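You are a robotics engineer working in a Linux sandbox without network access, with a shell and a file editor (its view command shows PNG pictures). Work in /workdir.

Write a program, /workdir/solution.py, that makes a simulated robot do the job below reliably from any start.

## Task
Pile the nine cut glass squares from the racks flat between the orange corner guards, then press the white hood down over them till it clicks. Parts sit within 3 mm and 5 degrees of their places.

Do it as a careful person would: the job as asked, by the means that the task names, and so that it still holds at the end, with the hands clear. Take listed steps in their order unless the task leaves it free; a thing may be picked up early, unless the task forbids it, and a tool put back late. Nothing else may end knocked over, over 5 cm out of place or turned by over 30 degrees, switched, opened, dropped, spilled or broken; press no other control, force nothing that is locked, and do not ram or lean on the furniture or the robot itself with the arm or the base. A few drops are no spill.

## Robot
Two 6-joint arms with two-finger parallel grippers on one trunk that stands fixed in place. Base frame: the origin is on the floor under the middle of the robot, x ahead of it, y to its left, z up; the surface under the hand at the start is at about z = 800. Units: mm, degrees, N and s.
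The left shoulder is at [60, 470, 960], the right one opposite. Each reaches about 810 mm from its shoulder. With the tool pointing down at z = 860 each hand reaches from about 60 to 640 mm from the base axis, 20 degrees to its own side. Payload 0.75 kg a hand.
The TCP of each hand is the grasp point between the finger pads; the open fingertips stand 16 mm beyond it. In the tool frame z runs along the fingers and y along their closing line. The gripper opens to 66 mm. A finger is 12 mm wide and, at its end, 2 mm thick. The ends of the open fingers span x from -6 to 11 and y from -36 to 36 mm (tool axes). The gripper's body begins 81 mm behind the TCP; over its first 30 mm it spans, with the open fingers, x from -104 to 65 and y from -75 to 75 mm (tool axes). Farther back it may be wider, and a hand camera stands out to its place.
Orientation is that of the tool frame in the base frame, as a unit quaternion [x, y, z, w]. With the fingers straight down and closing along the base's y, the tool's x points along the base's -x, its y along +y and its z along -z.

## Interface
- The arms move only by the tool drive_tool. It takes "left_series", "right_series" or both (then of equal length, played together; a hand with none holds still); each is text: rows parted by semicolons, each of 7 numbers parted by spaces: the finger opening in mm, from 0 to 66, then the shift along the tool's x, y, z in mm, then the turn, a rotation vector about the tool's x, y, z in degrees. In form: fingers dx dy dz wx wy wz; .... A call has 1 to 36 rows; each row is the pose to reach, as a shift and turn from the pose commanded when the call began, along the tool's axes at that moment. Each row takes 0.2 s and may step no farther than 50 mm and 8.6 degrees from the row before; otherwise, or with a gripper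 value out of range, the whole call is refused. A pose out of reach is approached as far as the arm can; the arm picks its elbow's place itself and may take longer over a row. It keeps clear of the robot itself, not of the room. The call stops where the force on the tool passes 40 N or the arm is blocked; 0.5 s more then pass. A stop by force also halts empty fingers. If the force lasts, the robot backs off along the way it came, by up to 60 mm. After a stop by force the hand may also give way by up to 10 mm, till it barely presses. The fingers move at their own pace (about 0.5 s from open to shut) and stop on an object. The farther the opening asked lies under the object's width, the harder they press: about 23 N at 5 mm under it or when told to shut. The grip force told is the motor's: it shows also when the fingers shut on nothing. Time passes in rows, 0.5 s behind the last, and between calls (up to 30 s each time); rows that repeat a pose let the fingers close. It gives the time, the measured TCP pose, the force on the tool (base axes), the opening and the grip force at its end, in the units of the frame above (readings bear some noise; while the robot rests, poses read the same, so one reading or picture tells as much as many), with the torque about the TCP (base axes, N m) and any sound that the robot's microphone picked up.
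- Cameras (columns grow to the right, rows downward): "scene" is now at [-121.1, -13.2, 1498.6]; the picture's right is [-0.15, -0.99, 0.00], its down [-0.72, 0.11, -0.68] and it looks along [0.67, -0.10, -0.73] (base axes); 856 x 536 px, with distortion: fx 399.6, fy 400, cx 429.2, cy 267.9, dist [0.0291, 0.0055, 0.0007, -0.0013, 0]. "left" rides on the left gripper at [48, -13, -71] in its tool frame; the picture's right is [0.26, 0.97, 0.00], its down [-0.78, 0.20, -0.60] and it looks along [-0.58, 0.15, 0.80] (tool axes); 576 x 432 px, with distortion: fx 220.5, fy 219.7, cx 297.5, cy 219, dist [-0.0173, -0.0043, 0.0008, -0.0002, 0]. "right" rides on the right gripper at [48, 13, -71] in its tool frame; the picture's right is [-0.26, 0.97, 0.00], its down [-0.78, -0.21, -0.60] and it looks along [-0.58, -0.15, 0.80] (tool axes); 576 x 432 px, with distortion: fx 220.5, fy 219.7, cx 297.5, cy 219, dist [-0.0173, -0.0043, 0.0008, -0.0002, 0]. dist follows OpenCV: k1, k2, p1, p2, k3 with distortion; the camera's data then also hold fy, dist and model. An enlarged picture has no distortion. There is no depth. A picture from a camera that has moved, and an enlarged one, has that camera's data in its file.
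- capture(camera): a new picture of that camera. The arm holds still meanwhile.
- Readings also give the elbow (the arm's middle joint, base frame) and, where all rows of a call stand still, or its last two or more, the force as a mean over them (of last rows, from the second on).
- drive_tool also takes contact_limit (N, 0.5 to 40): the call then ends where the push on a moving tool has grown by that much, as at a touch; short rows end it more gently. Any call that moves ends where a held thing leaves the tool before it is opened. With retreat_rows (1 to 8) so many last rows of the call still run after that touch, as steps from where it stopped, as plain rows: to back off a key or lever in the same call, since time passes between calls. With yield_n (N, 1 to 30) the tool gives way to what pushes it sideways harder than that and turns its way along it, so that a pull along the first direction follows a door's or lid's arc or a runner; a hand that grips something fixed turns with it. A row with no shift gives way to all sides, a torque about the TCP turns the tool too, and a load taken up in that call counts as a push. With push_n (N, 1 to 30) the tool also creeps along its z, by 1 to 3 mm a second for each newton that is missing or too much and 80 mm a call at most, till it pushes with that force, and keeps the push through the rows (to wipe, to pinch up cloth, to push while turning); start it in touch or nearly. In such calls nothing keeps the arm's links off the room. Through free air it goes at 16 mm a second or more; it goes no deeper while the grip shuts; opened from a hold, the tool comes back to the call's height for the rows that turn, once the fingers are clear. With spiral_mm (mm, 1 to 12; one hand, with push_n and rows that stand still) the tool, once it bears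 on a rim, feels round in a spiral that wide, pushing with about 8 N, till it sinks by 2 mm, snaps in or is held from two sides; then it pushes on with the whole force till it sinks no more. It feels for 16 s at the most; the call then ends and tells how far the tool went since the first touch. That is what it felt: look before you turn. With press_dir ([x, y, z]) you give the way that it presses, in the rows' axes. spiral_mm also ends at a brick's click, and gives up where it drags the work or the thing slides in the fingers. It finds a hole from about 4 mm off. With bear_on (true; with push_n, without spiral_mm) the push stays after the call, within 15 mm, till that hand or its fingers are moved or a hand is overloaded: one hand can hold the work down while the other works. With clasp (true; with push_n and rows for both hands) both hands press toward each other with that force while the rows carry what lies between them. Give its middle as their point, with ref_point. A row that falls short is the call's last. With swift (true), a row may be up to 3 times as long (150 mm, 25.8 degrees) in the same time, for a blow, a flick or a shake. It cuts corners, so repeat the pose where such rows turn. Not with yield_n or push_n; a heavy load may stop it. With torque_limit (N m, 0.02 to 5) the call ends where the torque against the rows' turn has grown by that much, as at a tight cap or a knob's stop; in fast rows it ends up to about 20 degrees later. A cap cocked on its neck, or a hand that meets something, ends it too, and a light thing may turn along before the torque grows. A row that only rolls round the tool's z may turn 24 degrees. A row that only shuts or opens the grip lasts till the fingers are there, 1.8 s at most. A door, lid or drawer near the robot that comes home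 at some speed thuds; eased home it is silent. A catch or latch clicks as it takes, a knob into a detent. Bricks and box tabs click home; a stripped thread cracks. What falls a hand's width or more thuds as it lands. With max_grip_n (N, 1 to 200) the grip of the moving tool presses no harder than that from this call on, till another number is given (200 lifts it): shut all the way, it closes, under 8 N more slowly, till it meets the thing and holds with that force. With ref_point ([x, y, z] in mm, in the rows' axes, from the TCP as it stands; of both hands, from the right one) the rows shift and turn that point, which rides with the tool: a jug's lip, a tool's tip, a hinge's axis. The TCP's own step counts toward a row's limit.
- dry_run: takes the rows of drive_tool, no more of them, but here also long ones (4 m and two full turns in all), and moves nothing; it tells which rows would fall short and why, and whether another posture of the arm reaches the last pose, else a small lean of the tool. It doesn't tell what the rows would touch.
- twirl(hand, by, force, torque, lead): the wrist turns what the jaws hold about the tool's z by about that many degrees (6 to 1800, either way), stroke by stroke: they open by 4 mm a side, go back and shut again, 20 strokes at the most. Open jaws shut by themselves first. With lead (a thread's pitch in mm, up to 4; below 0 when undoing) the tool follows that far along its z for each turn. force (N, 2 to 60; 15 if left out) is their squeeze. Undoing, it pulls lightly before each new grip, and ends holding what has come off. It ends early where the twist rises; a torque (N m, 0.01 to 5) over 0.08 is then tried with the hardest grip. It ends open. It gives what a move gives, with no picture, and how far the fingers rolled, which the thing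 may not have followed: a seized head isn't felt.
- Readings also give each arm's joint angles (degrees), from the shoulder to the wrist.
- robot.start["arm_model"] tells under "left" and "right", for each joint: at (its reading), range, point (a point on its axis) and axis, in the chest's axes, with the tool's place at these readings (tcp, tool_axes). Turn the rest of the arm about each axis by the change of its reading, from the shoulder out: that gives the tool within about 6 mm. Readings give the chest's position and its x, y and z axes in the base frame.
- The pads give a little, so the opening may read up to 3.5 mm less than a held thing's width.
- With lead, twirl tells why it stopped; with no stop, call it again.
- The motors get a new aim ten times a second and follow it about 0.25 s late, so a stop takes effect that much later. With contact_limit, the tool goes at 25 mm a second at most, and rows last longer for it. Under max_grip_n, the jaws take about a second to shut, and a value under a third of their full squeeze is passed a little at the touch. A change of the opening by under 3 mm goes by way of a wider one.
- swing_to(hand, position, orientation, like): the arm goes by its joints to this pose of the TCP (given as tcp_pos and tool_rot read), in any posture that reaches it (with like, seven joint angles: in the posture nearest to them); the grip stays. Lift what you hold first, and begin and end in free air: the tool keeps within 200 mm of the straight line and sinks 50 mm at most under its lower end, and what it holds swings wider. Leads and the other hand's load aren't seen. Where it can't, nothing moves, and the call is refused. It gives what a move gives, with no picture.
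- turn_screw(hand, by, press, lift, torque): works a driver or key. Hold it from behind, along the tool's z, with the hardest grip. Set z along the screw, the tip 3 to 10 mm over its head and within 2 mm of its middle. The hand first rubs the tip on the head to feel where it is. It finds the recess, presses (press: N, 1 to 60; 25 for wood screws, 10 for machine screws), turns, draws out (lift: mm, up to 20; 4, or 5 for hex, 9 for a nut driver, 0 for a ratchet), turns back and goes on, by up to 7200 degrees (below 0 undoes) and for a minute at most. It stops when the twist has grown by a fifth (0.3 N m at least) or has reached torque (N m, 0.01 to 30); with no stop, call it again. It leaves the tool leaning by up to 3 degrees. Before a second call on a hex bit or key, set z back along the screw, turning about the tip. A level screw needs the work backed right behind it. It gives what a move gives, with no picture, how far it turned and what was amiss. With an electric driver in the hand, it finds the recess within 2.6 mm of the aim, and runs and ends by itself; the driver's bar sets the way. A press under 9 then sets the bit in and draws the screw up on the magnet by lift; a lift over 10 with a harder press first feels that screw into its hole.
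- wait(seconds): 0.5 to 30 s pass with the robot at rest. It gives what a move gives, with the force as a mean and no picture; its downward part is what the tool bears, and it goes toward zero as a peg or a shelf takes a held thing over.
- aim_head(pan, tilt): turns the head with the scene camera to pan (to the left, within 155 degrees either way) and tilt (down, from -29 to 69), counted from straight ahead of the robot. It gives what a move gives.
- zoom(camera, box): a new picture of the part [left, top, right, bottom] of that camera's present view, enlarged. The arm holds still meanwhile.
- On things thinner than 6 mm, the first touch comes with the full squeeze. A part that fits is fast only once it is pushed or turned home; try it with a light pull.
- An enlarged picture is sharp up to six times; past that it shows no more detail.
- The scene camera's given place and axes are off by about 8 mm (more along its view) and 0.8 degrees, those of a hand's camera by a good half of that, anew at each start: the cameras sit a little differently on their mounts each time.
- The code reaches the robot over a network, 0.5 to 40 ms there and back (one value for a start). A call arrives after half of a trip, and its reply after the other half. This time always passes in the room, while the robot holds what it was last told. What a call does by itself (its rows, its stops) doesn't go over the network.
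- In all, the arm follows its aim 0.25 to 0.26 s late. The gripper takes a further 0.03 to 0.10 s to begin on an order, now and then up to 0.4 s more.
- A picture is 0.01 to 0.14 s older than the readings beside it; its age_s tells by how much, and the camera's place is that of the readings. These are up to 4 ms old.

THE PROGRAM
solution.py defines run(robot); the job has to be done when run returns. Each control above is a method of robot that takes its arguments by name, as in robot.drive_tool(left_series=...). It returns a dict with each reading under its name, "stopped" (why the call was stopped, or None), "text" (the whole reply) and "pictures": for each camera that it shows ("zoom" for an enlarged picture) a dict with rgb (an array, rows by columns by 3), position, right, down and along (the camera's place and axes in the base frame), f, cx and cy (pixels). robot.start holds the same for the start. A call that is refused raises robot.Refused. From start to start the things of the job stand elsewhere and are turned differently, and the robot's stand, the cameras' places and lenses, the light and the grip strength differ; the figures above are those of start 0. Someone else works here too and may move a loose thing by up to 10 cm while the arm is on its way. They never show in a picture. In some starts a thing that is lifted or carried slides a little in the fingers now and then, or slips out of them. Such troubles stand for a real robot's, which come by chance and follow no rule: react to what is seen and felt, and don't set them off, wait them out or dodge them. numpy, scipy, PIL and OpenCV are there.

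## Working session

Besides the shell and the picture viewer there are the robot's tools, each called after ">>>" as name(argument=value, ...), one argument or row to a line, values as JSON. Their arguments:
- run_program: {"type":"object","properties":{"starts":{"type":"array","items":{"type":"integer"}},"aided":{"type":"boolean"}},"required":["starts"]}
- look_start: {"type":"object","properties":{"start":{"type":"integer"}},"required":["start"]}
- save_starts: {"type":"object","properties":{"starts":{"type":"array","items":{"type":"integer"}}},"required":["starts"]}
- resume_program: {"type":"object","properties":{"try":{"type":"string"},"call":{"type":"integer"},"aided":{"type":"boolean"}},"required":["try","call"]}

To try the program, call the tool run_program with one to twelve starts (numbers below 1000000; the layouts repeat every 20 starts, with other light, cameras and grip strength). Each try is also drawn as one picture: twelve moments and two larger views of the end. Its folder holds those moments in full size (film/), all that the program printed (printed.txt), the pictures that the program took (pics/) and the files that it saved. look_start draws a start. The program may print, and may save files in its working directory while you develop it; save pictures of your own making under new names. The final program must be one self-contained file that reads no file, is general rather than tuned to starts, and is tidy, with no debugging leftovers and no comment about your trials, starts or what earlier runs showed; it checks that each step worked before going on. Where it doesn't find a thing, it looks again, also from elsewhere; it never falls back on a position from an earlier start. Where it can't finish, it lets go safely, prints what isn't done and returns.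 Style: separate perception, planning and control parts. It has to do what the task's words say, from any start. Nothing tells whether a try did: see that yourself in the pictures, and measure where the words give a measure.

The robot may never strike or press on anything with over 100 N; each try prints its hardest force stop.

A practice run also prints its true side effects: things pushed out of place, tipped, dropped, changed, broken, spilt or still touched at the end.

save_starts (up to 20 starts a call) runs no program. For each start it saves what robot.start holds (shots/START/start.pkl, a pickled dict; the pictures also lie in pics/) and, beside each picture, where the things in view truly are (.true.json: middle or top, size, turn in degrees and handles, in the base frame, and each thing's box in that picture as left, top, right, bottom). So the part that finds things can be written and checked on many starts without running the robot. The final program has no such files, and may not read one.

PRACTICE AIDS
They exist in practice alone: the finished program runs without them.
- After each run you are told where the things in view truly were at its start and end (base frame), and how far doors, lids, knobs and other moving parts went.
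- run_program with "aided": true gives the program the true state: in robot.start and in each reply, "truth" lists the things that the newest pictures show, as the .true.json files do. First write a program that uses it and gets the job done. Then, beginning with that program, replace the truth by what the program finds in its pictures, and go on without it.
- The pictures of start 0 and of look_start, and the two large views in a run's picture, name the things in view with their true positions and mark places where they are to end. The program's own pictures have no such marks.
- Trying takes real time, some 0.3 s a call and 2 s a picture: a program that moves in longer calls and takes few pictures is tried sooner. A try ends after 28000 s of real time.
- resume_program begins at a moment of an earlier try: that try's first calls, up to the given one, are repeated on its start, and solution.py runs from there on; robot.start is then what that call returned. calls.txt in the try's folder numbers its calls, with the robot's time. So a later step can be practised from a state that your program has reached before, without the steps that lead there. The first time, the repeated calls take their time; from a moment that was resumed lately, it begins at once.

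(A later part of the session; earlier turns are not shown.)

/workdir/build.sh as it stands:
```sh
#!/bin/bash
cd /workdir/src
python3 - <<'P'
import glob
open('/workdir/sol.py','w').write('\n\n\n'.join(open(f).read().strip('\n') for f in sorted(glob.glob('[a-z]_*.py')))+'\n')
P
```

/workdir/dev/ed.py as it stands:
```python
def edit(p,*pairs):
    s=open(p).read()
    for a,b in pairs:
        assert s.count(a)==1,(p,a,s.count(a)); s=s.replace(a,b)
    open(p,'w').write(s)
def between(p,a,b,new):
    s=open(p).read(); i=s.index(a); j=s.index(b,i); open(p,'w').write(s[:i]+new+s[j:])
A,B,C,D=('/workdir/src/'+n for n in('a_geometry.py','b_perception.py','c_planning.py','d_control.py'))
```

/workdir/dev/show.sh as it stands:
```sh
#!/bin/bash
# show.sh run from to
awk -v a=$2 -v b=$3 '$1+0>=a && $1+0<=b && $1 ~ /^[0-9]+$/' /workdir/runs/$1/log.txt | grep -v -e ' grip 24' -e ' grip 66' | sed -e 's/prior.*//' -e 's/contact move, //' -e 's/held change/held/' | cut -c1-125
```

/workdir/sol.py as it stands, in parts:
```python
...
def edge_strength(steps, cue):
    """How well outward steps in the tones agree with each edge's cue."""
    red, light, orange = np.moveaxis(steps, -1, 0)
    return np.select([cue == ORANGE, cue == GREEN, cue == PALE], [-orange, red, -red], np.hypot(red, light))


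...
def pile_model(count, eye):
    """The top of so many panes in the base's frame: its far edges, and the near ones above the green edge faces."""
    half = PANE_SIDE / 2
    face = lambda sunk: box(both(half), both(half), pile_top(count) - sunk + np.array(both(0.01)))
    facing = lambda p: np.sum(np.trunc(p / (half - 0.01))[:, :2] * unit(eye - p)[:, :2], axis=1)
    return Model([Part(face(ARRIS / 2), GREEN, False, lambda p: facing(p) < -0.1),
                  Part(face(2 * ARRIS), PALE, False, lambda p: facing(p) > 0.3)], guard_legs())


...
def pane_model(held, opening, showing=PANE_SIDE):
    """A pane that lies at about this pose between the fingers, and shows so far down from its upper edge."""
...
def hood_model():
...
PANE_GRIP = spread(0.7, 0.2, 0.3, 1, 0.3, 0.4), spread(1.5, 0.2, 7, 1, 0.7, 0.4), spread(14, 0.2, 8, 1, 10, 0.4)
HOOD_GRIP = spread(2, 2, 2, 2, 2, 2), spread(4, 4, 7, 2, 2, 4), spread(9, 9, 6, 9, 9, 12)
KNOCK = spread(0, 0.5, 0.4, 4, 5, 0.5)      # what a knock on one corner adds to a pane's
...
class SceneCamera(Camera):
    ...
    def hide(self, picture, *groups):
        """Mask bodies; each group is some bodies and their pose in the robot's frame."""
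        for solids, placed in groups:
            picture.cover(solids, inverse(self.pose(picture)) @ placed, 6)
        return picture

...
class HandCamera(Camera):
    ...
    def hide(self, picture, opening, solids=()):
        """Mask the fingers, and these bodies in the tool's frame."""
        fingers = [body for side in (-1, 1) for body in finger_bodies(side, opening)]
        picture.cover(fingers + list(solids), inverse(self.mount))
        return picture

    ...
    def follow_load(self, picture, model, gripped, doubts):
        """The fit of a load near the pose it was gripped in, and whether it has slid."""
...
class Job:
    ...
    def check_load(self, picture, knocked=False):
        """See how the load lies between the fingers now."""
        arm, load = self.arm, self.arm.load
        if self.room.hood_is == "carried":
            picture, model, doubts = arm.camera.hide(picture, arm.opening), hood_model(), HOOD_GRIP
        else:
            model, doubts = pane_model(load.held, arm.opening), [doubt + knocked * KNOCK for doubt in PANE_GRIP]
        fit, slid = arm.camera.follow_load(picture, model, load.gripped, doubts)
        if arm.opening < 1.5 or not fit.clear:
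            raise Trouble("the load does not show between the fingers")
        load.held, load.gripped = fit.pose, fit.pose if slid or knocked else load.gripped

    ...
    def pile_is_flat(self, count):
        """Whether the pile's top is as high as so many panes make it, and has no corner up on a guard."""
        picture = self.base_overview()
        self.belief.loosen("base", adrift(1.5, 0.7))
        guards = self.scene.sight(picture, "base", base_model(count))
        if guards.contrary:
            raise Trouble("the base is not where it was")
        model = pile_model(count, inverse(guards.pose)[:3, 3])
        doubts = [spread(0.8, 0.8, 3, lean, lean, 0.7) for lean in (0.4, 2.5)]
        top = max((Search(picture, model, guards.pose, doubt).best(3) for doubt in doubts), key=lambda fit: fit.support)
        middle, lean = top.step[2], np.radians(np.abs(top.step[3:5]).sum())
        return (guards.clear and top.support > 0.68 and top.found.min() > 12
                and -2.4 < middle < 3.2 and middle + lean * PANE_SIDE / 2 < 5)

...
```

```bash
cd /workdir/dev && python3 - <<'E'
from ed import *
edit(B,('[-orange, red, -red]','[-orange, red, -light]'),
('its far edges, and the near ones above the green edge faces.','its far edges, and the near ones above the dark edge faces.'))
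edit(D,('-2.4 < middle < 3.2','-2.3 < middle < 3.2'),
('''        """See how the load lies between the fingers now."""
        arm, load = self.arm, self.arm.load
        if self.room.hood_is == "carried":
            picture, model, doubts = arm.camera.hide(picture, arm.opening), hood_model(), HOOD_GRIP
        else:
            model, doubts = pane_model(load.held, arm.opening), [doubt + knocked * KNOCK for doubt in PANE_GRIP]
        fit, slid = arm.camera.follow_load(picture, model, load.gripped, doubts)
        if arm.opening < 1.5 or not fit.clear:
''','''        """See how the load lies between the fingers now. Sheen may bleach half of a pane's green edge."""
        arm, load, is_pane = self.arm, self.arm.load, self.room.hood_is != "carried"
        if is_pane:
            model, doubts = pane_model(load.held, arm.opening), [doubt + knocked * KNOCK for doubt in PANE_GRIP]
        else:
            picture, model, doubts = arm.camera.hide(picture, arm.opening), hood_model(), HOOD_GRIP
        fit, slid = arm.camera.follow_load(picture, model, load.gripped, doubts)
        if arm.opening < 1.5 or not (fit.support > 0.48 if is_pane else fit.clear):
'''))
E
cd .. && ./build.sh && awk 'length>120{print FILENAME": "FNR}' sol.py; grep -n PALE sol.py; cat solution.py; dev/show.sh 039_start408 30 52 | cut -c1-140 | grep -v " pane "; dev/show.sh 039_start418 250 266 | cut -c1-140| grep -v " pane "
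```

```text
216:ORANGE, GREEN, PALE, ANY = range(4)
309:    return np.select([cue == ORANGE, cue == GREEN, cue == PALE], [-orange, red, -light], np.hypot(red, light))
502:                  Part(face(2 * ARRIS), PALE, False, lambda p: facing(p) > 0.3)], guard_legs())
import sys; sys.path.insert(0,'/workdir/dev')
from wrap import *
def run(robot): go(robot)
33 settle 3 moves, miss 1.2
34 held [-0.0 0.0 0.0 0.2 -0.0 -0.1] in base [46.1 -55.0 108.9 45.8 54.0 108.6]
34 base [-1.8 0.7 -0.5 -0.1 -0.1 -0.2] sup 0.91/92 z2 4 
35 off [1.2 -2.5 7.4] 1.3 deg op 4.6 31.1
36 held [0.2 -0.6 0.0 -2.2 -0.6 -1.1] in base [54.7 -58.3 100.3 53.4 50.6 96.2]
37 off [-1.0 -0.7 -4.3] 0.5 deg op 4.5 31.1
38 held [0.0 0.5 -0.0 1.6 -0.3 0.6] in base [46.1 -57.1 108.2 46.8 51.9 106.5]
40 settle 2 moves, miss 1.2
41 held [-0.0 0.0 0.0 0.2 -0.0 0.1] in base [47.0 -52.1 107.5 47.5 56.9 107.4]
41 base [-0.6 0.3 -0.2 -0.0 0.0 -0.0] sup 0.86/96 z2 1 
42 off [0.1 -1.2 -1.2] 0.1 deg op 4.5 31.1
43 off [-0.2 -1.0 -1.6] 0.4 deg op 4.5 31.1
44 off [0.5 -1.6 -0.9] 0.1 deg op 4.5 31.3
45 off [-0.6 -0.5 0.7] 0.2 deg op 4.5 30.8
46 off [-0.0 -0.9 1.2] 0.2 deg op 4.5 31.1
47 held [0.3 0.1 -0.1 0.3 0.0 -0.0] in base [52.5 -51.8 47.7 52.6 57.2 47.5]
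49 off [-0.9 -0.9 2.3] 0.4 deg op 65.5 0.0
50 off [-0.2 -0.9 3.7] 0.4 deg op 65.5 0.2
51 off [1.1 -0.3 0.6] 0.3 deg op 65.7 0.1
250 held [0.2 0.1 0.1 1.4 0.1 -0.1] in base [46.7 -53.2 106.7 45.8 55.8 106.6]
250 base [-0.2 -0.2 0.1 0.0 0.1 -0.1] sup 0.98/63 z2 0 
251 settle 1 moves, miss 1.2
252 held [0.1 0.0 0.0 0.5 0.0 -0.1] in base [46.8 -55.4 106.7 46.6 53.6 106.3]
252 base [-0.1 0.0 0.0 0.0 0.1 -0.1] sup 0.97/60 z2 0 
253 off [0.5 -0.5 0.6] 0.3 deg op 4.7 22.0
254 off [-0.8 -1.1 5.0] 0.6 deg op 4.7 21.8
255 held [-0.3 -0.2 -0.1 -2.0 -0.0 0.1] in base [54.3 -56.8 91.2 55.0 52.2 90.6]
256 off [-1.2 -1.7 7.5] 0.6 deg op 4.7 21.5
257 held [0.1 -0.1 -0.0 -0.4 0.0 -0.3] in base [52.8 -56.9 91.6 52.9 52.1 90.3]
258 held [-0.0 0.0 0.0 0.2 0.3 0.0] in base [52.9 -56.3 91.1 52.5 52.7 90.2]
259 off [0.3 0.2 1.2] 0.3 deg op 4.7 22.1
260 held [-0.0 0.1 0.0 0.1 -0.1 0.1] in base [50.2 -54.7 117.3 50.1 54.3 116.9]
262 settle 2 moves, miss 0.9
263 held [0.1 0.1 0.0 0.8 0.1 0.0] in base [47.4 -51.4 107.0 47.3 57.6 106.8]
263 base [-0.2 -0.2 0.2 0.0 0.1 0.1] sup 0.96/70 z2 0 
264 off [-0.8 -1.7 1.6] 0.6 deg op 4.7 22.2
265 off [-1.0 -2.2 0.6] 0.3 deg op 4.7 21.4
266 held [-0.0 -0.0 -0.0 -0.3 0.0 0.1] in base [52.3 -53.8 83.1 52.9 55.2 83.2]
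```

>>> run_program(
  starts=[514,534,518,505,500,503,507,510,512,513,516,519],
)

```text
start 514: the program ran to its end; ended at 625 s after 317 calls; force stops 0; side effects: none; picture: runs/042_start514/film.png
truly, at the start (base frame, mm): square packing base middle [334.0, -49.0, 858.0], turned 90.0 degrees; cut glass square middle [298.0, 192.0, 871.0], turned -90.0 degrees; cut glass square middle [334.0, 192.0, 871.0], turned -90.0 degrees; cut glass square middle [370.0, 192.0, 871.0], turned -90.0 degrees; cut glass square middle [406.0, 191.0, 871.0], turned -90.0 degrees; cut glass square middle [442.0, 191.0, 871.0], turned -90.0 degrees; cut glass square middle [478.0, 191.0, 871.0], turned -90.0 degrees; cut glass square middle [270.0, -208.0, 871.0], turned -90.0 degrees; cut glass square middle [306.0, -208.0, 871.0], turned -90.0 degrees; cut glass square middle [342.0, -208.0, 871.0], turned -90.0 degrees; white packing hood middle [461.0, -204.0, 855.0], turned -90.0 degrees; packing board middle [387.0, -9.0, 818.0], turned -90.0 degrees; top square of the stack middle [625.0, 266.0, 973.0], turned -89.0 degrees; stacked glass square middle [624.0, 267.0, 963.0], turned -90.0 degrees; stacked glass square middle [627.0, 265.0, 968.0], turned -90.0 degrees; stacked glass square middle [624.0, 266.0, 958.0], turned -90.0 degrees
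truly, at the end (base frame, mm): square packing base middle [334.0, -50.0, 858.0], turned 90.0 degrees; cut glass square middle [334.0, -51.0, 856.0], turned 180.0 degrees; cut glass square middle [334.0, -50.0, 861.0], turned 180.0 degrees; cut glass square middle [335.0, -50.0, 866.0], turned 180.0 degrees; cut glass square middle [333.0, -50.0, 871.0], turned 180.0 degrees; cut glass square middle [335.0, -50.0, 876.0], turned -90.0 degrees; cut glass square middle [335.0, -49.0, 881.0], turned -91.0 degrees; cut glass square middle [335.0, -49.0, 891.0], turned -90.0 degrees; cut glass square middle [335.0, -49.0, 896.0], turned -90.0 degrees; white packing hood middle [334.0, -50.0, 888.0], turned -90.0 degrees; single glass square middle [258.0, -567.0, 802.0], turned -83.0 degrees; first square of the single glass strip middle [252.0, -397.0, 802.0], turned -91.0 degrees; second square of the single glass strip middle [361.0, -399.0, 802.0], turned -91.0 degrees; third square of the single glass strip middle [470.0, -401.0, 802.0], turned -91.0 degrees
317 Done: the panes lie flat between the guards and the hood has clicked home.

start 534: the program ran to its end; ended at 605 s after 310 calls; force stops 0; side effects: none; picture: runs/042_start534/film.png
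truly, at the start (base frame, mm): square packing base middle [334.0, -49.0, 858.0], turned 90.0 degrees; cut glass square middle [298.0, 192.0, 871.0], turned -90.0 degrees; cut glass square middle [334.0, 192.0, 871.0], turned -90.0 degrees; cut glass square middle [370.0, 192.0, 871.0], turned -90.0 degrees; cut glass square middle [406.0, 191.0, 871.0], turned -90.0 degrees; cut glass square middle [442.0, 191.0, 871.0], turned -90.0 degrees; cut glass square middle [478.0, 191.0, 871.0], turned -90.0 degrees; cut glass square middle [270.0, -208.0, 871.0], turned -90.0 degrees; cut glass square middle [306.0, -208.0, 871.0], turned -90.0 degrees; cut glass square middle [342.0, -208.0, 871.0], turned -90.0 degrees; white packing hood middle [461.0, -204.0, 855.0], turned -90.0 degrees; packing board middle [387.0, -9.0, 818.0], turned -90.0 degrees; top square of the stack middle [625.0, 266.0, 973.0], turned -89.0 degrees; stacked glass square middle [624.0, 267.0, 963.0], turned -90.0 degrees; stacked glass square middle [627.0, 265.0, 968.0], turned -90.0 degrees; stacked glass square middle [624.0, 266.0, 958.0], turned -90.0 degrees
truly, at the end (base frame, mm): square packing base middle [334.0, -50.0, 858.0], turned 90.0 degrees; cut glass square middle [335.0, -50.0, 856.0], turned -90.0 degrees; cut glass square middle [335.0, -49.0, 861.0], turned -90.0 degrees; cut glass square middle [334.0, -49.0, 866.0], turned -180.0 degrees; cut glass square middle [334.0, -49.0, 871.0], turned 180.0 degrees; cut glass square middle [334.0, -49.0, 876.0], turned -90.0 degrees; cut glass square middle [334.0, -50.0, 881.0], turned -90.0 degrees; cut glass square middle [336.0, -48.0, 891.0], turned -90.0 degrees; cut glass square middle [335.0, -49.0, 896.0],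 turned -90.0 degrees; white packing hood middle [334.0, -50.0, 888.0], turned -90.0 degrees; single glass square middle [258.0, -567.0, 802.0], turned -83.0 degrees; first square of the single glass strip middle [252.0, -397.0, 802.0], turned -91.0 degrees; second square of the single glass strip middle [361.0, -399.0, 802.0], turned -91.0 degrees; third square of the single glass strip middle [470.0, -401.0, 802.0], turned -91.0 degrees
310 Done: the panes lie flat between the guards and the hood has clicked home.

start 518: the program ran to its end; ended at 744 s after 378 calls; force stops 0; side effects: none; picture: runs/042_start518/film.png
truly, at the start (base frame, mm): square packing base middle [577.0, -31.0, 858.0], turned -3.0 degrees; cut glass square middle [375.0, 119.0, 871.0], turned -90.0 degrees; cut glass square middle [411.0, 119.0, 871.0], turned -90.0 degrees; cut glass square middle [447.0, 119.0, 871.0], turned -90.0 degrees; cut glass square middle [483.0, 120.0, 871.0], turned -90.0 degrees; cut glass square middle [519.0, 120.0, 871.0], turned -90.0 degrees; cut glass square middle [555.0, 120.0, 871.0], turned -90.0 degrees; cut glass square middle [351.0, -281.0, 871.0], turned -90.0 degrees; cut glass square middle [387.0, -281.0, 871.0], turned -90.0 degrees; cut glass square middle [423.0, -281.0, 871.0], turned -90.0 degrees; white packing hood middle [556.0, -240.0, 855.0], turned -117.0 degrees; packing board middle [466.0, -81.0, 818.0], turned -90.0 degrees; top square of the stack middle [725.0, 165.0, 973.0], turned -89.0 degrees; stacked glass square middle [724.0, 167.0, 963.0], turned -90.0 degrees; stacked glass square middle [724.0, 166.0, 958.0], turned -90.0 degrees; stacked glass square middle [724.0, 164.0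, 953.0], turned -89.0 degrees
truly, at the end (base frame, mm): square packing base middle [579.0, -32.0, 858.0], turned -3.0 degrees; cut glass square middle [579.0, -31.0, 856.0], turned -93.0 degrees; cut glass square middle [578.0, -31.0, 876.0], turned -93.0 degrees; cut glass square middle [578.0, -32.0, 881.0], turned -93.0 degrees; cut glass square middle [578.0, -31.0, 886.0], turned -93.0 degrees; cut glass square middle [581.0, -32.0, 891.0], turned -93.0 degrees; cut glass square middle [581.0, -33.0, 896.0], turned -93.0 degrees; cut glass square middle [580.0, -31.0, 861.0], turned -93.0 degrees; cut glass square middle [580.0, -31.0, 866.0], turned -93.0 degrees; cut glass square middle [580.0, -31.0, 871.0], turned -93.0 degrees; white packing hood middle [579.0, -32.0, 888.0], turned -92.0 degrees; first square of the single glass strip middle [352.0, -497.0, 802.0], turned -91.0 degrees; single glass square middle [358.0, -667.0, 802.0], turned -83.0 degrees; second square of the single glass strip middle [461.0, -499.0, 802.0], turned -91.0 degrees; third square of the single glass strip middle [570.0, -501.0, 802.0], turned -91.0 degrees
315 Setback: the load cannot be brought in line with the guards.
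329 Setback: the hood does not go over the guards.
378 Done: the panes lie flat between the guards and the hood has clicked home.

start 505: the program ran to its end; ended at 671 s after 344 calls; force stops 0; side effects: none; picture: runs/042_start505/film.png
truly, at the start (base frame, mm): square packing base middle [502.0, 118.0, 858.0], turned -60.0 degrees; cut glass square middle [393.0, 302.0, 871.0], turned -89.0 degrees; cut glass square middle [429.0, 302.0, 871.0], turned -89.0 degrees; cut glass square middle [465.0, 303.0, 871.0], turned -89.0 degrees; cut glass square middle [501.0, 303.0, 871.0], turned -89.0 degrees; cut glass square middle [537.0, 304.0, 871.0], turned -89.0 degrees; cut glass square middle [573.0, 304.0, 871.0], turned -89.0 degrees; cut glass square middle [372.0, -98.0, 871.0], turned -89.0 degrees; cut glass square middle [408.0, -98.0, 871.0], turned -89.0 degrees; cut glass square middle [444.0, -98.0, 871.0], turned -89.0 degrees; white packing hood middle [563.0, -91.0, 855.0], turned -89.0 degrees; single glass square middle [358.0, -467.0, 802.0], turned -83.0 degrees; first square of the left glass strip middle [606.0, -638.0, 802.0], turned -90.0 degrees; first square of the middle glass strip middle [606.0, -748.0, 802.0], turned -90.0 degrees; packing board middle [486.0, 103.0, 818.0], turned -89.0 degrees; first square of the right glass strip middle [607.0, -858.0, 802.0], turned -90.0 degrees
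truly, at the end (base frame, mm): square packing base middle [503.0, 118.0, 858.0], turned -61.0 degrees; cut glass square middle [502.0, 118.0, 856.0], turned -61.0 degrees; cut glass square middle [503.0, 118.0, 861.0], turned -61.0 degrees; cut glass square middle [504.0, 118.0, 866.0], turned -61.0 degrees; cut glass square middle [503.0, 116.0, 871.0], turned -151.0 degrees; cut glass square middle [504.0, 118.0, 876.0], turned -61.0 degrees; cut glass square middle [503.0, 116.0, 881.0], turned -60.0 degrees; cut glass square middle [504.0, 117.0, 891.0], turned -60.0 degrees; cut glass square middle [504.0, 118.0, 896.0], turned 119.0 degrees; white packing hood middle [503.0, 118.0, 888.0], turned -60.0 degrees; single glass square middle [358.0, -467.0, 802.0], turned -83.0 degrees; first square of the single glass strip middle [352.0, -297.0, 802.0], turned -91.0 degrees; second square of the single glass strip middle [461.0, -299.0, 802.0], turned -91.0 degrees
344 Done: the panes lie flat between the guards and the hood has clicked home.

start 500: the program ran to its end; ended at 620 s after 318 calls; force stops 0; side effects: none; picture: runs/042_start500/film.png
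truly, at the start (base frame, mm): square packing base middle [436.0, -11.0, 858.0], turned 171.0 degrees; cut glass square middle [294.0, 144.0, 871.0], turned -90.0 degrees; cut glass square middle [330.0, 143.0, 871.0], turned -90.0 degrees; cut glass square middle [366.0, 143.0, 871.0], turned -90.0 degrees; cut glass square middle [402.0, 143.0, 871.0], turned -90.0 degrees; cut glass square middle [438.0, 143.0, 871.0], turned -90.0 degrees; cut glass square middle [474.0, 143.0, 871.0], turned -90.0 degrees; cut glass square middle [265.0, -256.0, 871.0], turned -90.0 degrees; cut glass square middle [301.0, -256.0, 871.0], turned -90.0 degrees; cut glass square middle [337.0, -257.0, 871.0], turned -90.0 degrees; white packing hood middle [461.0, -233.0, 855.0], turned 150.0 degrees; packing board middle [382.0, -57.0, 818.0], turned -90.0 degrees; top square of the stack middle [625.0, 216.0, 973.0], turned -89.0 degrees; stacked glass square middle [624.0, 217.0, 963.0], turned -90.0 degrees; stacked glass square middle [627.0, 215.0, 968.0], turned -90.0 degrees; stacked glass square middle [624.0, 216.0, 958.0], turned -90.0 degrees
truly, at the end (base frame, mm): square packing base middle [436.0, -11.0, 858.0], turned 171.0 degrees; cut glass square middle [438.0, -11.0, 856.0], turned -99.0 degrees; cut glass square middle [437.0, -12.0, 861.0], turned -99.0 degrees; cut glass square middle [436.0, -10.0, 866.0], turned -99.0 degrees; cut glass square middle [437.0, -10.0, 871.0], turned -99.0 degrees; cut glass square middle [437.0, -11.0, 876.0], turned -99.0 degrees; cut glass square middle [438.0, -10.0, 881.0], turned -99.0 degrees; white packing hood middle [436.0, -11.0, 888.0], turned 171.0 degrees; second square of the single glass strip middle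 [361.0, -449.0, 802.0], turned -91.0 degrees; first square of the single glass strip middle [252.0, -447.0, 802.0], turned -91.0 degrees; single glass square middle [258.0, -617.0, 802.0], turned -83.0 degrees; third square of the single glass strip middle [470.0, -451.0, 802.0], turned -91.0 degrees; fourth square of the single glass strip middle [579.0, -452.0, 802.0], turned -91.0 degrees
318 Done: the panes lie flat between the guards and the hood has clicked home.

start 503: the program ran to its end; ended at 605 s after 314 calls; force stops 0; side effects: none; picture: runs/042_start503/film.png
truly, at the start (base frame, mm): square packing base middle [361.0, 146.0, 858.0], turned -117.0 degrees; cut glass square middle [299.0, 331.0, 871.0], turned -92.0 degrees; cut glass square middle [335.0, 330.0, 871.0], turned -92.0 degrees; cut glass square middle [371.0, 329.0, 871.0], turned -92.0 degrees; cut glass square middle [407.0, 328.0, 871.0], turned -92.0 degrees; cut glass square middle [443.0, 327.0, 871.0], turned -92.0 degrees; cut glass square middle [479.0, 326.0, 871.0], turned -92.0 degrees; cut glass square middle [263.0, -68.0, 871.0], turned -92.0 degrees; cut glass square middle [299.0, -69.0, 871.0], turned -92.0 degrees; cut glass square middle [335.0, -70.0, 871.0], turned -92.0 degrees; white packing hood middle [454.0, -69.0, 855.0], turned -92.0 degrees; packing board middle [384.0, 128.0, 818.0], turned -92.0 degrees; top square of the stack middle [625.0, 365.0, 973.0], turned -89.0 degrees; stacked glass square middle [624.0, 367.0, 963.0], turned -90.0 degrees; stacked glass square middle [627.0, 365.0, 968.0], turned -90.0 degrees; stacked glass square middle [624.0, 366.0, 958.0], turned -90.0 degrees
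truly, at the end (base frame, mm): square packing base middle [361.0, 146.0, 858.0], turned -117.0 degrees; white packing hood middle [361.0, 146.0, 888.0], turned -28.0 degrees; single glass square middle [258.0, -467.0, 802.0], turned -83.0 degrees; top square of the stack middle [625.0, 365.0, 973.0], turned -89.0 degrees; stacked glass square middle [624.0, 367.0, 963.0], turned -90.0 degrees; stacked glass square middle [627.0, 365.0, 968.0], turned -90.0 degrees; stacked glass square middle [624.0, 366.0, 958.0], turned -90.0 degrees; stacked glass square middle [624.0, 364.0, 953.0], turned -89.0 degrees; stacked glass square middle [624.0, 365.0, 948.0], turned -89.0 degrees; stacked glass square middle [624.0, 365.0, 943.0], turned -89.0 degrees; stacked glass square middle [622.0, 365.0, 938.0], turned -89.0 degrees; stacked glass square middle [623.0, 365.0, 933.0], turned -89.0 degrees; first square of the single glass strip middle [252.0, -297.0, 802.0], turned -91.0 degrees; second square of the single glass strip middle [361.0, -299.0, 802.0], turned -91.0 degrees; tenth square from the top of the stack middle [624.0, 365.0, 928.0], turned -89.0 degrees; stacked glass square middle [622.0, 365.0, 923.0], turned -89.0 degrees
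314 Done: the panes lie flat between the guards and the hood has clicked home.

start 507: the program ran to its end; ended at 578 s after 301 calls; force stops 0; side effects: none; picture: runs/042_start507/film.png
truly, at the start (base frame, mm): square packing base middle [413.0, 11.0, 858.0], turned -137.0 degrees; cut glass square middle [305.0, 183.0, 871.0], turned -92.0 degrees; cut glass square middle [341.0, 182.0, 871.0], turned -92.0 degrees; cut glass square middle [377.0, 180.0, 871.0], turned -92.0 degrees; cut glass square middle [413.0, 179.0, 871.0], turned -92.0 degrees; cut glass square middle [449.0, 178.0, 871.0], turned -92.0 degrees; cut glass square middle [485.0, 177.0, 871.0], turned -92.0 degrees; cut glass square middle [267.0, -216.0, 871.0], turned -92.0 degrees; cut glass square middle [303.0, -217.0, 871.0], turned -92.0 degrees; cut glass square middle [339.0, -219.0, 871.0], turned -92.0 degrees; white packing hood middle [465.0, -227.0, 855.0], turned 138.0 degrees; packing board middle [389.0, -20.0, 818.0], turned -92.0 degrees; top square of the stack middle [625.0, 266.0, 973.0], turned -89.0 degrees; stacked glass square middle [624.0, 267.0, 963.0], turned -90.0 degrees; stacked glass square middle [627.0, 265.0, 968.0], turned -90.0 degrees; stacked glass square middle [624.0, 266.0, 958.0], turned -90.0 degrees
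truly, at the end (base frame, mm): square packing base middle [414.0, 11.0, 858.0], turned -137.0 degrees; cut glass square middle [414.0, 10.0, 871.0], turned -137.0 degrees; cut glass square middle [414.0, 10.0, 876.0], turned -137.0 degrees; cut glass square middle [414.0, 10.0, 881.0], turned -137.0 degrees; cut glass square middle [414.0, 10.0, 886.0], turned -137.0 degrees; cut glass square middle [415.0, 11.0, 891.0], turned -137.0 degrees; cut glass square middle [414.0, 10.0, 896.0], turned -137.0 degrees; cut glass square middle [415.0, 11.0, 856.0], turned -47.0 degrees; cut glass square middle [414.0, 12.0, 861.0], turned -47.0 degrees; cut glass square middle [414.0, 12.0, 866.0], turned -47.0 degrees; white packing hood middle [414.0, 11.0, 888.0], turned 133.0 degrees; single glass square middle [258.0, -567.0, 802.0], turned -83.0 degrees; first square of the single glass strip middle [252.0, -397.0, 802.0], turned -91.0 degrees; second square of the single glass strip middle [361.0, -399.0, 802.0], turned -91.0 degrees; third square of the single glass strip middle [470.0, -401.0, 802.0], turned -91.0 degrees; top square of the stack middle [625.0, 266.0, 973.0], turned -89.0 degrees
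301 Done: the panes lie flat between the guards and the hood has clicked home.

start 510: the program ran to its end; ended at 632 s after 321 calls; force stops 0; side effects: none; picture: runs/042_start510/film.png
truly, at the start (base frame, mm): square packing base middle [386.0, -31.0, 858.0], turned 78.0 degrees; cut glass square middle [353.0, 154.0, 871.0], turned -92.0 degrees; cut glass square middle [389.0, 153.0, 871.0], turned -92.0 degrees; cut glass square middle [425.0, 151.0, 871.0], turned -92.0 degrees; cut glass square middle [461.0, 150.0, 871.0], turned -92.0 degrees; cut glass square middle [497.0, 148.0, 871.0], turned -92.0 degrees; cut glass square middle [533.0, 147.0, 871.0], turned -92.0 degrees; cut glass square middle [311.0, -244.0, 871.0], turned -92.0 degrees; cut glass square middle [347.0, -246.0, 871.0], turned -92.0 degrees; cut glass square middle [383.0, -247.0, 871.0], turned -92.0 degrees; white packing hood middle [520.0, -255.0, 855.0], turned 129.0 degrees; packing board middle [435.0, -49.0, 818.0], turned -92.0 degrees; top square of the stack middle [675.0, 216.0, 973.0], turned -89.0 degrees; stacked glass square middle [674.0, 217.0, 963.0], turned -90.0 degrees; stacked glass square middle [677.0, 215.0, 968.0], turned -90.0 degrees; stacked glass square middle [674.0, 216.0, 958.0], turned -90.0 degrees
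truly, at the end (base frame, mm): square packing base middle [386.0, -32.0, 858.0], turned 78.0 degrees; cut glass square middle [387.0, -33.0, 856.0], turned -102.0 degrees; cut glass square middle [387.0, -33.0, 861.0], turned -102.0 degrees; cut glass square middle [385.0, -32.0, 866.0], turned -102.0 degrees; cut glass square middle [386.0, -31.0, 871.0], turned -102.0 degrees; cut glass square middle [387.0, -32.0, 876.0], turned -102.0 degrees; cut glass square middle [387.0, -32.0, 896.0], turned -102.0 degrees; cut glass square middle [387.0, -31.0, 881.0], turned -12.0 degrees; cut glass square middle [386.0, -31.0, 886.0], turned -12.0 degrees; cut glass square middle [386.0, -31.0, 891.0], turned -12.0 degrees; white packing hood middle [386.0, -32.0, 888.0], turned 168.0 degrees; first square of the single glass strip middle [302.0, -447.0, 802.0], turned -91.0 degrees; single glass square middle [308.0, -617.0, 802.0], turned -83.0 degrees; second square of the single glass strip middle [411.0, -449.0, 802.0], turned -91.0 degrees; third square of the single glass strip middle [520.0, -451.0, 802.0], turned -91.0 degrees
321 Done: the panes lie flat between the guards and the hood has clicked home.

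start 512: the program ran to its end; ended at 646 s after 341 calls; force stops 0; side effects: pile hood is still touched; picture: runs/042_start512/film.png
truly, at the start (base frame, mm): square packing base middle [520.0, 118.0, 858.0], turned 157.0 degrees; cut glass square middle [383.0, 319.0, 871.0], turned -89.0 degrees; cut glass square middle [419.0, 320.0, 871.0], turned -89.0 degrees; cut glass square middle [455.0, 320.0, 871.0], turned -89.0 degrees; cut glass square middle [491.0, 320.0, 871.0], turned -89.0 degrees; cut glass square middle [527.0, 321.0, 871.0], turned -89.0 degrees; cut glass square middle [563.0, 321.0, 871.0], turned -89.0 degrees; cut glass square middle [361.0, -81.0, 871.0], turned -89.0 degrees; cut glass square middle [397.0, -81.0, 871.0], turned -89.0 degrees; cut glass square middle [433.0, -80.0, 871.0], turned -89.0 degrees; white packing hood middle [552.0, -74.0, 855.0], turned -89.0 degrees; packing board middle [475.0, 120.0, 818.0], turned -89.0 degrees; first square of the single glass strip middle [352.0, -297.0, 802.0], turned -91.0 degrees; second square of the single glass strip middle [461.0, -299.0, 802.0], turned -91.0 degrees; top square of the stack middle [725.0, 365.0, 973.0], turned -89.0 degrees; stacked glass square middle [724.0, 367.0, 963.0], turned -90.0 degrees
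truly, at the end (base frame, mm): square packing base middle [520.0, 117.0, 858.0], turned 157.0 degrees; cut glass square middle [521.0, 117.0, 856.0], turned -113.0 degrees; cut glass square middle [521.0, 117.0, 861.0], turned -113.0 degrees; cut glass square middle [521.0, 116.0, 866.0], turned -113.0 degrees; cut glass square middle [521.0, 117.0, 871.0], turned -113.0 degrees; cut glass square middle [521.0, 118.0, 876.0], turned -113.0 degrees; cut glass square middle [521.0, 118.0, 881.0], turned -112.0 degrees; cut glass square middle [520.0, 117.0, 886.0], turned -23.0 degrees; cut glass square middle [519.0, 117.0, 891.0], turned -23.0 degrees; cut glass square middle [521.0, 118.0, 896.0], turned -23.0 degrees; white packing hood middle [519.0, 120.0, 971.0], turned -113.0 degrees; packing board middle [475.0, 120.0, 818.0], turned -89.0 degrees; leaflet middle [769.0, 31.0, 933.0], turned -83.0 degrees; top square of the stack middle [725.0, 365.0, 973.0], turned -89.0 degrees; stacked glass square middle [724.0, 364.0, 953.0], turned -89.0 degrees; stacked glass square middle [727.0, 365.0, 968.0], turned -90.0 degrees
  r = _umath_linalg.det(a, signature=signature)
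341 Setback: SVD did not converge.
341 Setback: SVD did not converge.
341 Setback: SVD did not converge.
341 Setback: SVD did not converge.
341 Setback: SVD did not converge.
341 Setback: SVD did not converge.
341 Setback: SVD did not converge.
341 The right hand still holds its load, for want of a safe place: SVD did not converge.
341 Not done: pressing the hood home.

start 513: the program ran to its end; ended at 579 s after 303 calls; force stops 0; side effects: none; picture: runs/042_start513/film.png
truly, at the start (base frame, mm): square packing base middle [327.0, 69.0, 858.0], turned -87.0 degrees; cut glass square middle [285.0, 241.0, 871.0], turned -89.0 degrees; cut glass square middle [321.0, 242.0, 871.0], turned -89.0 degrees; cut glass square middle [357.0, 242.0, 871.0], turned -89.0 degrees; cut glass square middle [393.0, 243.0, 871.0], turned -89.0 degrees; cut glass square middle [429.0, 244.0, 871.0], turned -89.0 degrees; cut glass square middle [465.0, 245.0, 871.0], turned -89.0 degrees; cut glass square middle [268.0, -160.0, 871.0], turned -89.0 degrees; cut glass square middle [304.0, -159.0, 871.0], turned -89.0 degrees; cut glass square middle [340.0, -158.0, 871.0], turned -89.0 degrees; white packing hood middle [453.0, -106.0, 855.0], turned 61.0 degrees; packing board middle [380.0, 43.0, 818.0], turned -89.0 degrees; top square of the stack middle [625.0, 316.0, 973.0], turned -89.0 degrees; first square of the single glass strip middle [252.0, -347.0, 802.0], turned -91.0 degrees; stacked glass square middle [627.0, 315.0, 968.0], turned -90.0 degrees; stacked glass square middle [624.0, 317.0, 963.0], turned -90.0 degrees
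truly, at the end (base frame, mm): square packing base middle [328.0, 68.0, 858.0], turned -87.0 degrees; cut glass square middle [328.0, 67.0, 856.0], turned -87.0 degrees; cut glass square middle [327.0, 68.0, 861.0], turned -87.0 degrees; cut glass square middle [327.0, 68.0, 866.0], turned -87.0 degrees; cut glass square middle [327.0, 68.0, 871.0], turned -87.0 degrees; cut glass square middle [329.0, 69.0, 876.0], turned -87.0 degrees; cut glass square middle [329.0, 69.0, 881.0], turned -87.0 degrees; white packing hood middle [328.0, 68.0, 888.0], turned 93.0 degrees; single glass square middle [258.0, -517.0, 802.0], turned -83.0 degrees; first square of the single glass strip middle [252.0, -347.0, 802.0], turned -91.0 degrees; second square of the single glass strip middle [361.0, -349.0, 802.0], turned -91.0 degrees; third square of the single glass strip middle [470.0, -351.0, 802.0], turned -91.0 degrees; top square of the stack middle [625.0, 316.0, 973.0], turned -89.0 degrees; stacked glass square middle [624.0, 317.0, 963.0], turned -90.0 degrees; stacked glass square middle [627.0, 315.0, 968.0], turned -90.0 degrees; stacked glass square middle [624.0, 316.0, 958.0], turned -90.0 degrees
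303 Done: the panes lie flat between the guards and the hood has clicked home.

start 516: the program ran to its end; ended at 596 s after 309 calls; force stops 0; side effects: none; picture: runs/042_start516/film.png
truly, at the start (base frame, mm): square packing base middle [463.0, 34.0, 858.0], turned -1.0 degrees; cut glass square middle [285.0, 180.0, 871.0], turned -90.0 degrees; cut glass square middle [321.0, 180.0, 871.0], turned -90.0 degrees; cut glass square middle [357.0, 180.0, 871.0], turned -90.0 degrees; cut glass square middle [393.0, 180.0, 871.0], turned -90.0 degrees; cut glass square middle [429.0, 180.0, 871.0], turned -90.0 degrees; cut glass square middle [465.0, 180.0, 871.0], turned -90.0 degrees; cut glass square middle [259.0, -220.0, 871.0], turned -90.0 degrees; cut glass square middle [295.0, -220.0, 871.0], turned -90.0 degrees; cut glass square middle [331.0, -220.0, 871.0], turned -90.0 degrees; white packing hood middle [452.0, -260.0, 855.0], turned -78.0 degrees; packing board middle [375.0, -20.0, 818.0], turned -90.0 degrees; top square of the stack middle [625.0, 266.0, 973.0], turned -89.0 degrees; stacked glass square middle [624.0, 267.0, 963.0], turned -90.0 degrees; stacked glass square middle [627.0, 265.0, 968.0], turned -90.0 degrees; stacked glass square middle [624.0, 266.0, 958.0], turned -90.0 degrees
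truly, at the end (base frame, mm): square packing base middle [464.0, 34.0, 858.0], turned -1.0 degrees; cut glass square middle [464.0, 33.0, 856.0], turned -91.0 degrees; cut glass square middle [464.0, 33.0, 861.0], turned -91.0 degrees; cut glass square middle [464.0, 33.0, 866.0], turned -91.0 degrees; cut glass square middle [464.0, 34.0, 871.0], turned -91.0 degrees; cut glass square middle [464.0, 33.0, 876.0], turned -91.0 degrees; cut glass square middle [464.0, 34.0, 881.0], turned -91.0 degrees; white packing hood middle [464.0, 34.0, 888.0], turned -91.0 degrees; single glass square middle [258.0, -567.0, 802.0], turned -83.0 degrees; first square of the single glass strip middle [252.0, -397.0, 802.0], turned -91.0 degrees; second square of the single glass strip middle [361.0, -399.0, 802.0], turned -91.0 degrees; third square of the single glass strip middle [470.0, -401.0, 802.0], turned -91.0 degrees; top square of the stack middle [625.0, 266.0, 973.0], turned -89.0 degrees
309 Done: the panes lie flat between the guards and the hood has clicked home.

start 519: the program ran to its end; ended at 634 s after 334 calls; force stops 0; side effects: none; picture: runs/042_start519/film.png
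truly, at the start (base frame, mm): square packing base middle [466.0, -36.0, 858.0], turned 16.0 degrees; cut glass square middle [330.0, 162.0, 871.0], turned -90.0 degrees; cut glass square middle [366.0, 162.0, 871.0], turned -90.0 degrees; cut glass square middle [402.0, 162.0, 871.0], turned -90.0 degrees; cut glass square middle [438.0, 162.0, 871.0], turned -90.0 degrees; cut glass square middle [474.0, 163.0, 871.0], turned -90.0 degrees; cut glass square middle [510.0, 163.0, 871.0], turned -90.0 degrees; cut glass square middle [307.0, -239.0, 871.0], turned -90.0 degrees; cut glass square middle [343.0, -238.0, 871.0], turned -90.0 degrees; cut glass square middle [379.0, -238.0, 871.0], turned -90.0 degrees; white packing hood middle [515.0, -251.0, 854.0], turned 88.0 degrees; packing board middle [421.0, -38.0, 818.0], turned -90.0 degrees; top square of the stack middle [675.0, 216.0, 973.0], turned -89.0 degrees; stacked glass square middle [674.0, 217.0, 963.0], turned -90.0 degrees; stacked glass square middle [677.0, 215.0, 968.0], turned -90.0 degrees; stacked glass square middle [674.0, 216.0, 958.0], turned -90.0 degrees
truly, at the end (base frame, mm): square packing base middle [467.0, -36.0, 858.0], turned 16.0 degrees; cut glass square middle [466.0, -35.0, 871.0], turned -74.0 degrees; cut glass square middle [465.0, -35.0, 876.0], turned -74.0 degrees; cut glass square middle [467.0, -35.0, 881.0], turned -74.0 degrees; cut glass square middle [466.0, -36.0, 886.0], turned 16.0 degrees; cut glass square middle [468.0, -36.0, 891.0], turned -74.0 degrees; cut glass square middle [468.0, -36.0, 896.0], turned -74.0 degrees; cut glass square middle [468.0, -35.0, 856.0], turned -74.0 degrees; cut glass square middle [467.0, -35.0, 861.0], turned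 -74.0 degrees; cut glass square middle [465.0, -35.0, 866.0], turned -74.0 degrees; white packing hood middle [467.0, -36.0, 888.0], turned 106.0 degrees; first square of the single glass strip middle [302.0, -447.0, 802.0], turned -91.0 degrees; single glass square middle [308.0, -617.0, 802.0], turned -83.0 degrees; second square of the single glass strip middle [411.0, -449.0, 802.0], turned -91.0 degrees; third square of the single glass strip middle [520.0, -451.0, 802.0], turned -91.0 degrees
334 Done: the panes lie flat between the guards and the hood has clicked home.
```

```bash
cd /workdir && python3 dev/odd.py 042 | cut -c1-260; dev/show.sh 042_start512 322 345 | cut -c1-130 | awk '!($2=="hood" && c[$1]++)'; tail -8 runs/042_start512/log.txt; echo; dev/show.sh 042_start518 288 378 | cut -c1-130 | awk '!($2=="hood" && c[$1]++)'
```

```text
042_start500 pile z -0.9..1.4 sup>=0.90 tilt<=1.0 err  miss 2.2 tilt 52 
042_start503 pile z -0.0..1.8 sup>=0.97 tilt<=0.6 err  miss 1.5 tilt 60 59:H[0,0,7,0,0,0] 125:H[0,0,6,0,0,0] 218:H[0,0,6,1,0,0]
042_start505 pile z -0.6..1.2 sup>=0.95 tilt<=0.9 err  miss 3.3 tilt 26 288:up6
042_start507 pile z -0.3..1.5 sup>=0.97 tilt<=0.7 err  miss 1.7 tilt 60 
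042_start510 pile z -0.5..1.7 sup>=0.97 tilt<=0.9 err  miss 2.0 tilt 52 
042_start512 pile z -1.7..1.3 sup>=0.96 tilt<=0.8 err  miss 2.1 tilt 60 96:H[0,0,4,0,0,0] 230:H[0,0,5,0,0,0] 340:H[8,0,2,0,-5,-1] <341 Setback: SVD did not converge.> <341 Setback: SVD did not converge.> <341 Setback: SVD did not converge.> <341 Setback: SVD d
042_start513 pile z 0.7..1.3 sup>=0.94 tilt<=0.8 err  miss 1.4 tilt 60 152:base?0.59/37
042_start514 pile z -0.4..2.1 sup>=0.99 tilt<=0.9 err  miss 1.6 tilt 52 
042_start516 pile z -0.2..1.5 sup>=0.92 tilt<=0.9 err  miss 1.6 tilt 38 
042_start518 pile z -1.1..0.9 sup>=0.87 tilt<=0.5 err  miss 1.5 tilt 26 293:hood?0.55/220 299:H[-3,2,1,0,0,3] 304:hood?0.63/287 304:hood?0.58/278 304:hood?0.56/283 304:H[4,-2,0,0,0,-2] 308:hood?0.61/284 308:hood?0.61/284 308:hood?0.59/283 311:hood?0.60/279 311
042_start519 pile z 0.6..1.3 sup>=0.87 tilt<=0.6 err  miss 3.2 tilt 26 142:H[0,0,5,0,0,0] 233:H[0,0,7,0,0,0]
042_start534 pile z -0.5..2.0 sup>=0.99 tilt<=0.8 err  miss 1.9 tilt 52 89:H[-1,0,6,0,0,0]
325 settle 5 moves, miss 1.2
326 hood [-0.7 0.9 -0.9 -0.6 -0.2 0.3] sup 0.95/128 z2 1 
326 held [0.0 -0.7 0.3 -0.1 -0.4 -0.2] in base [-0.2 -1.2 106.5]
326 base [0.0 0.0 0.0 0.0 0.0 0.0] sup 0.00/0 z2 0 
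327 off [0.1 -1.1 9.2] 0.6 deg op 28.7 27.4
328 off [-1.0 0.3 1.1] 0.3 deg op 28.7 27.5
334 settle 6 moves, miss 1.9
335 hood [-0.4 0.5 -0.9 -0.7 -0.3 0.2] sup 0.98/129 z2 0 
335 held [0.4 -0.4 0.0 -0.1 -0.1 -0.1] in base [-2.8 -3.8 103.5]
335 base [0.0 0.0 0.0 0.0 0.0 0.0] sup 0.00/0 z2 0 
336 off [-4.4 3.4 8.2] 1.3 deg op 27.9 27.4
337 off [0.7 -0.8 -2.1] 0.5 deg op 27.9 27.3
339 settle 2 moves, miss 0.7
340 hood [5.2 -0.1 0.8 -0.2 -5.3 -0.7] sup 0.98/132 z2 14 
340 held [8.1 -0.5 1.8 0.4 -4.9 -0.9] in base [5.3 2.1 108.4]
340 base [0.0 0.0 0.0 0.0 0.0 0.0] sup 0.00/0 z2 0 
341 SAID Setback: SVD did not converge.
341 SAID Setback: SVD did not converge.
341 SAID Setback: SVD did not converge.
341 SAID Setback: SVD did not converge.
341 SAID Setback: SVD did not converge.
341 SAID Setback: SVD did not converge.
341 SAID Setback: SVD did not converge.
341 SAID The right hand still holds its load, for want of a safe place: SVD did not converge.
341 SAID Not done: pressing the hood home.
('scene', 'mount') [11.2 -1.3 -14.1 1.3 0.7 -1.2]
('left', 'mount') [6.1 1.1 -6.7 0.2 -0.3 0.2]
('left', 'joints') [-1.9 -0.4 0.1 4.1 0.6 0.9]
('right', 'mount') [1.8 2.9 -1.2 0.5 0.2 0.6]
('right', 'joints') [-1.8 -1.2 0.4 4.6 -0.5 0.2]
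board [475.4 121.2 0.0 0.0 -0.0 1.1]
base [521.7 118.9 -0.0 -0.0 0.0 -22.1]
hood [552.1 -73.1 2.5 -0.1 -0.3 1.1]

289 base [2.0 -0.8 2.3 -0.0 -0.3 -0.3] sup 0.90/192 z2 3 
291 hood [-0.0 -0.2 -1.9 -0.1 0.1 0.0] sup 0.83/152 z2 2 
292 settle 1 moves, miss 0.9
293 hood [0.3 -0.0 -0.5 0.0 -0.1 -0.1] sup 0.55/220 z2 1 
295 hood [0.6 -0.1 -0.6 -0.1 -0.1 -0.0] sup 0.85/179 z2 1 
296 settle 1 moves, miss 0.6
297 grip 0 27.6
299 hood [-3.2 1.9 1.0 -0.3 -0.4 2.8] sup 0.72/282 z2 6 
299 held [-3.0 1.7 1.0 -0.3 -0.4 2.8] in base [-17.9 -206.1 128.1]
301 base [-0.0 0.1 -0.2 -0.0 0.0 -0.0] sup 0.89/178 z2 0 
303 settle 2 moves, miss 0.6
304 hood [1.2 0.2 1.1 0.1 -0.2 0.7] sup 0.63/287 z2 1 
304 held [4.2 -1.7 0.0 0.5 0.1 -2.1] in base [3.9 -1.3 106.4]
304 base [0.0 0.0 0.0 0.0 0.0 0.0] sup 0.00/0 z2 0 
307 settle 3 moves, miss 0.6
308 hood [-1.2 0.1 1.1 0.2 -0.4 1.0] sup 0.61/284 z2 1 
308 held [-2.3 -0.1 0.0 0.0 -0.1 0.3] in base [-2.5 0.1 105.3]
308 base [0.0 0.0 0.0 0.0 0.0 0.0] sup 0.00/0 z2 0 
310 settle 2 moves, miss 0.4
311 hood [0.2 -0.0 2.6 0.4 5.0 0.0] sup 0.60/279 z2 8 
311 held [-2.4 6.8 0.2 -1.2 -0.1 0.8] in base [-2.4 6.6 106.0]
311 base [0.0 0.0 0.0 0.0 0.0 0.0] sup 0.00/0 z2 0 
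314 settle 3 moves, miss 0.8
315 hood [-1.3 -2.9 -0.1 0.4 0.1 -2.2] sup 0.96/282 z2 4 
315 held [-1.4 -2.7 -0.1 0.4 0.1 -2.2] in base [-0.9 -3.0 106.3]
315 base [0.0 0.0 0.0 0.0 0.0 0.0] sup 0.00/0 z2 0 
315 SAID Setback: the load cannot be brought in line with the guards.
316 off [-0.3 0.0 0.2] 0.1 deg op 27.6 32.8
318 hood [-1.3 -3.2 -0.1 0.3 0.0 -2.0] sup 0.93/283 z2 4 
318 held [0.1 -0.4 0.0 -0.1 -0.1 0.1] in base [-337.8 -500.8 299.2]
321 base [-0.2 0.0 0.2 -0.0 0.0 0.0] sup 0.85/187 z2 0 
322 hood [0.3 -1.3 -0.1 0.2 -0.2 0.3] sup 0.99/286 z2 0 
322 held [0.4 -1.2 -0.1 0.2 -0.2 0.3] in base [-337.9 -501.9 299.2]
324 base [0.2 -0.1 -0.1 0.0 0.0 -0.0] sup 0.90/178 z2 0 
325 settle 1 moves, miss 0.9
326 hood [0.7 -1.3 -0.1 0.3 -0.3 -0.2] sup 0.92/287 z2 1 
326 held [0.5 0.0 -0.1 0.1 -0.2 -0.5] in base [0.7 0.4 104.6]
326 base [0.0 0.0 0.0 0.0 0.0 0.0] sup 0.00/0 z2 0 
327 off [-0.7 1.3 3.5] 1.0 deg op 27.6 32.7
328 off [0.5 2.4 26.0] 2.6 deg op 27.5 33.0
329 off [1.5 2.8 37.2] 3.5 deg op 27.3 32.7
329 SAID Setback: the hood does not go over the guards.
330 off [-0.9 0.1 -0.9] 0.1 deg op 27.3 33.1
332 hood [-6.0 -0.3 0.8 -0.4 4.1 0.3] sup 0.84/290 z2 13 
332 held [-17.0 -1.1 2.1 -1.3 5.2 -3.6] in base [-344.7 -498.9 314.5]
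334 off [0.5 0.5 2.6] 0.3 deg op 27.2 33.2
336 off [1.1 -0.1 1.5] 0.2 deg op 66.0 0.0
337 off [-0.1 1.8 -0.4] 0.4 deg op 66.0 0.1
342 hood [-2.7 3.7 -4.3 0.0 1.4 -0.1] sup 0.35/426 z2 9 
345 base [-0.3 -0.0 0.2 -0.0 0.0 0.0] sup 0.83/188 z2 0 
346 hood [-3.8 -0.2 1.7 0.1 1.7 0.1] sup 0.75/351 z2 1 
346 stock 9 []
347 base [-0.0 -0.0 -0.0 0.0 0.0 0.0] sup 0.90/260 z2 0 
347 pile [-0.0 0.0 0.6 0.0 -0.3 -0.1] sup 1.00/101 z2 0 
347 pile [0.0 -0.0 0.5 0.1 -0.3 0.0] sup 1.00/101 z2 0 
348 hood [-0.3 -0.1 0.2 -0.1 0.1 -0.0] sup 0.75/406 z2 0 
348 COVER None
348 COVER (np.float64(32.290734454062424), Cover(yaw=255, tilt=60, side=0))
351 base [2.3 -1.3 1.8 -0.1 -0.4 -0.4] sup 0.80/107 z2 1 
353 hood [2.6 -0.6 -1.4 0.1 -0.1 -0.2] sup 0.96/182 z2 3 
354 settle 1 moves, miss 1.3
355 hood [0.4 0.1 -0.3 0.1 0.0 -0.2] sup 0.95/127 z2 1 
356 settle 1 moves, miss 0.7
357 grip 0 28.0
359 hood [0.0 0.2 -0.5 -0.2 -0.2 -0.2] sup 0.92/136 z2 0 
359 held [0.1 0.1 -0.5 -0.2 -0.2 -0.2] in base [-1.9 -219.3 124.1]
361 base [0.5 -0.1 0.0 0.0 0.1 -0.0] sup 0.92/178 z2 0 
364 settle 3 moves, miss 0.8
365 hood [-0.1 0.2 -0.4 0.3 -0.7 -0.5] sup 1.00/136 z2 0 
365 held [0.1 0.2 0.0 0.4 -0.4 -0.3] in base [0.8 -0.0 106.6]
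365 base [0.0 0.0 0.0 0.0 0.0 0.0] sup 0.00/0 z2 0 
366 off [1.5 0.2 14.6] 2.1 deg op 28.0 32.7
367 off [-0.3 -1.5 -1.3] 0.6 deg op 27.9 32.3
368 settle 1 moves, miss 0.5
369 hood [-0.6 -0.2 -0.5 0.1 -0.1 -0.4] sup 1.00/135 z2 0 
369 held [-0.8 -0.5 -0.1 -0.2 0.6 0.1] in base [-2.9 -3.1 105.7]
369 base [0.0 0.0 0.0 0.0 0.0 0.0] sup 0.00/0 z2 0 
370 off [0.1 1.5 2.2] 0.3 deg op 27.9 33.1
371 off [-0.0 1.2 -0.1] 0.3 deg op 27.9 33.0
372 off [-0.4 1.2 3.5] 0.4 deg op 27.9 32.9
373 drive_tool heard snap
373 off [-0.2 2.6 10.2] 1.2 deg op 27.9 33.0
376 off [0.4 0.1 0.2] 0.4 deg op 65.8 0.0
378 hood [-0.8 0.0 1.1 0.1 -0.2 0.3] sup 0.81/410 z2 0 
378 SAID Done: the panes lie flat between the guards and the hood has clicked home.
```

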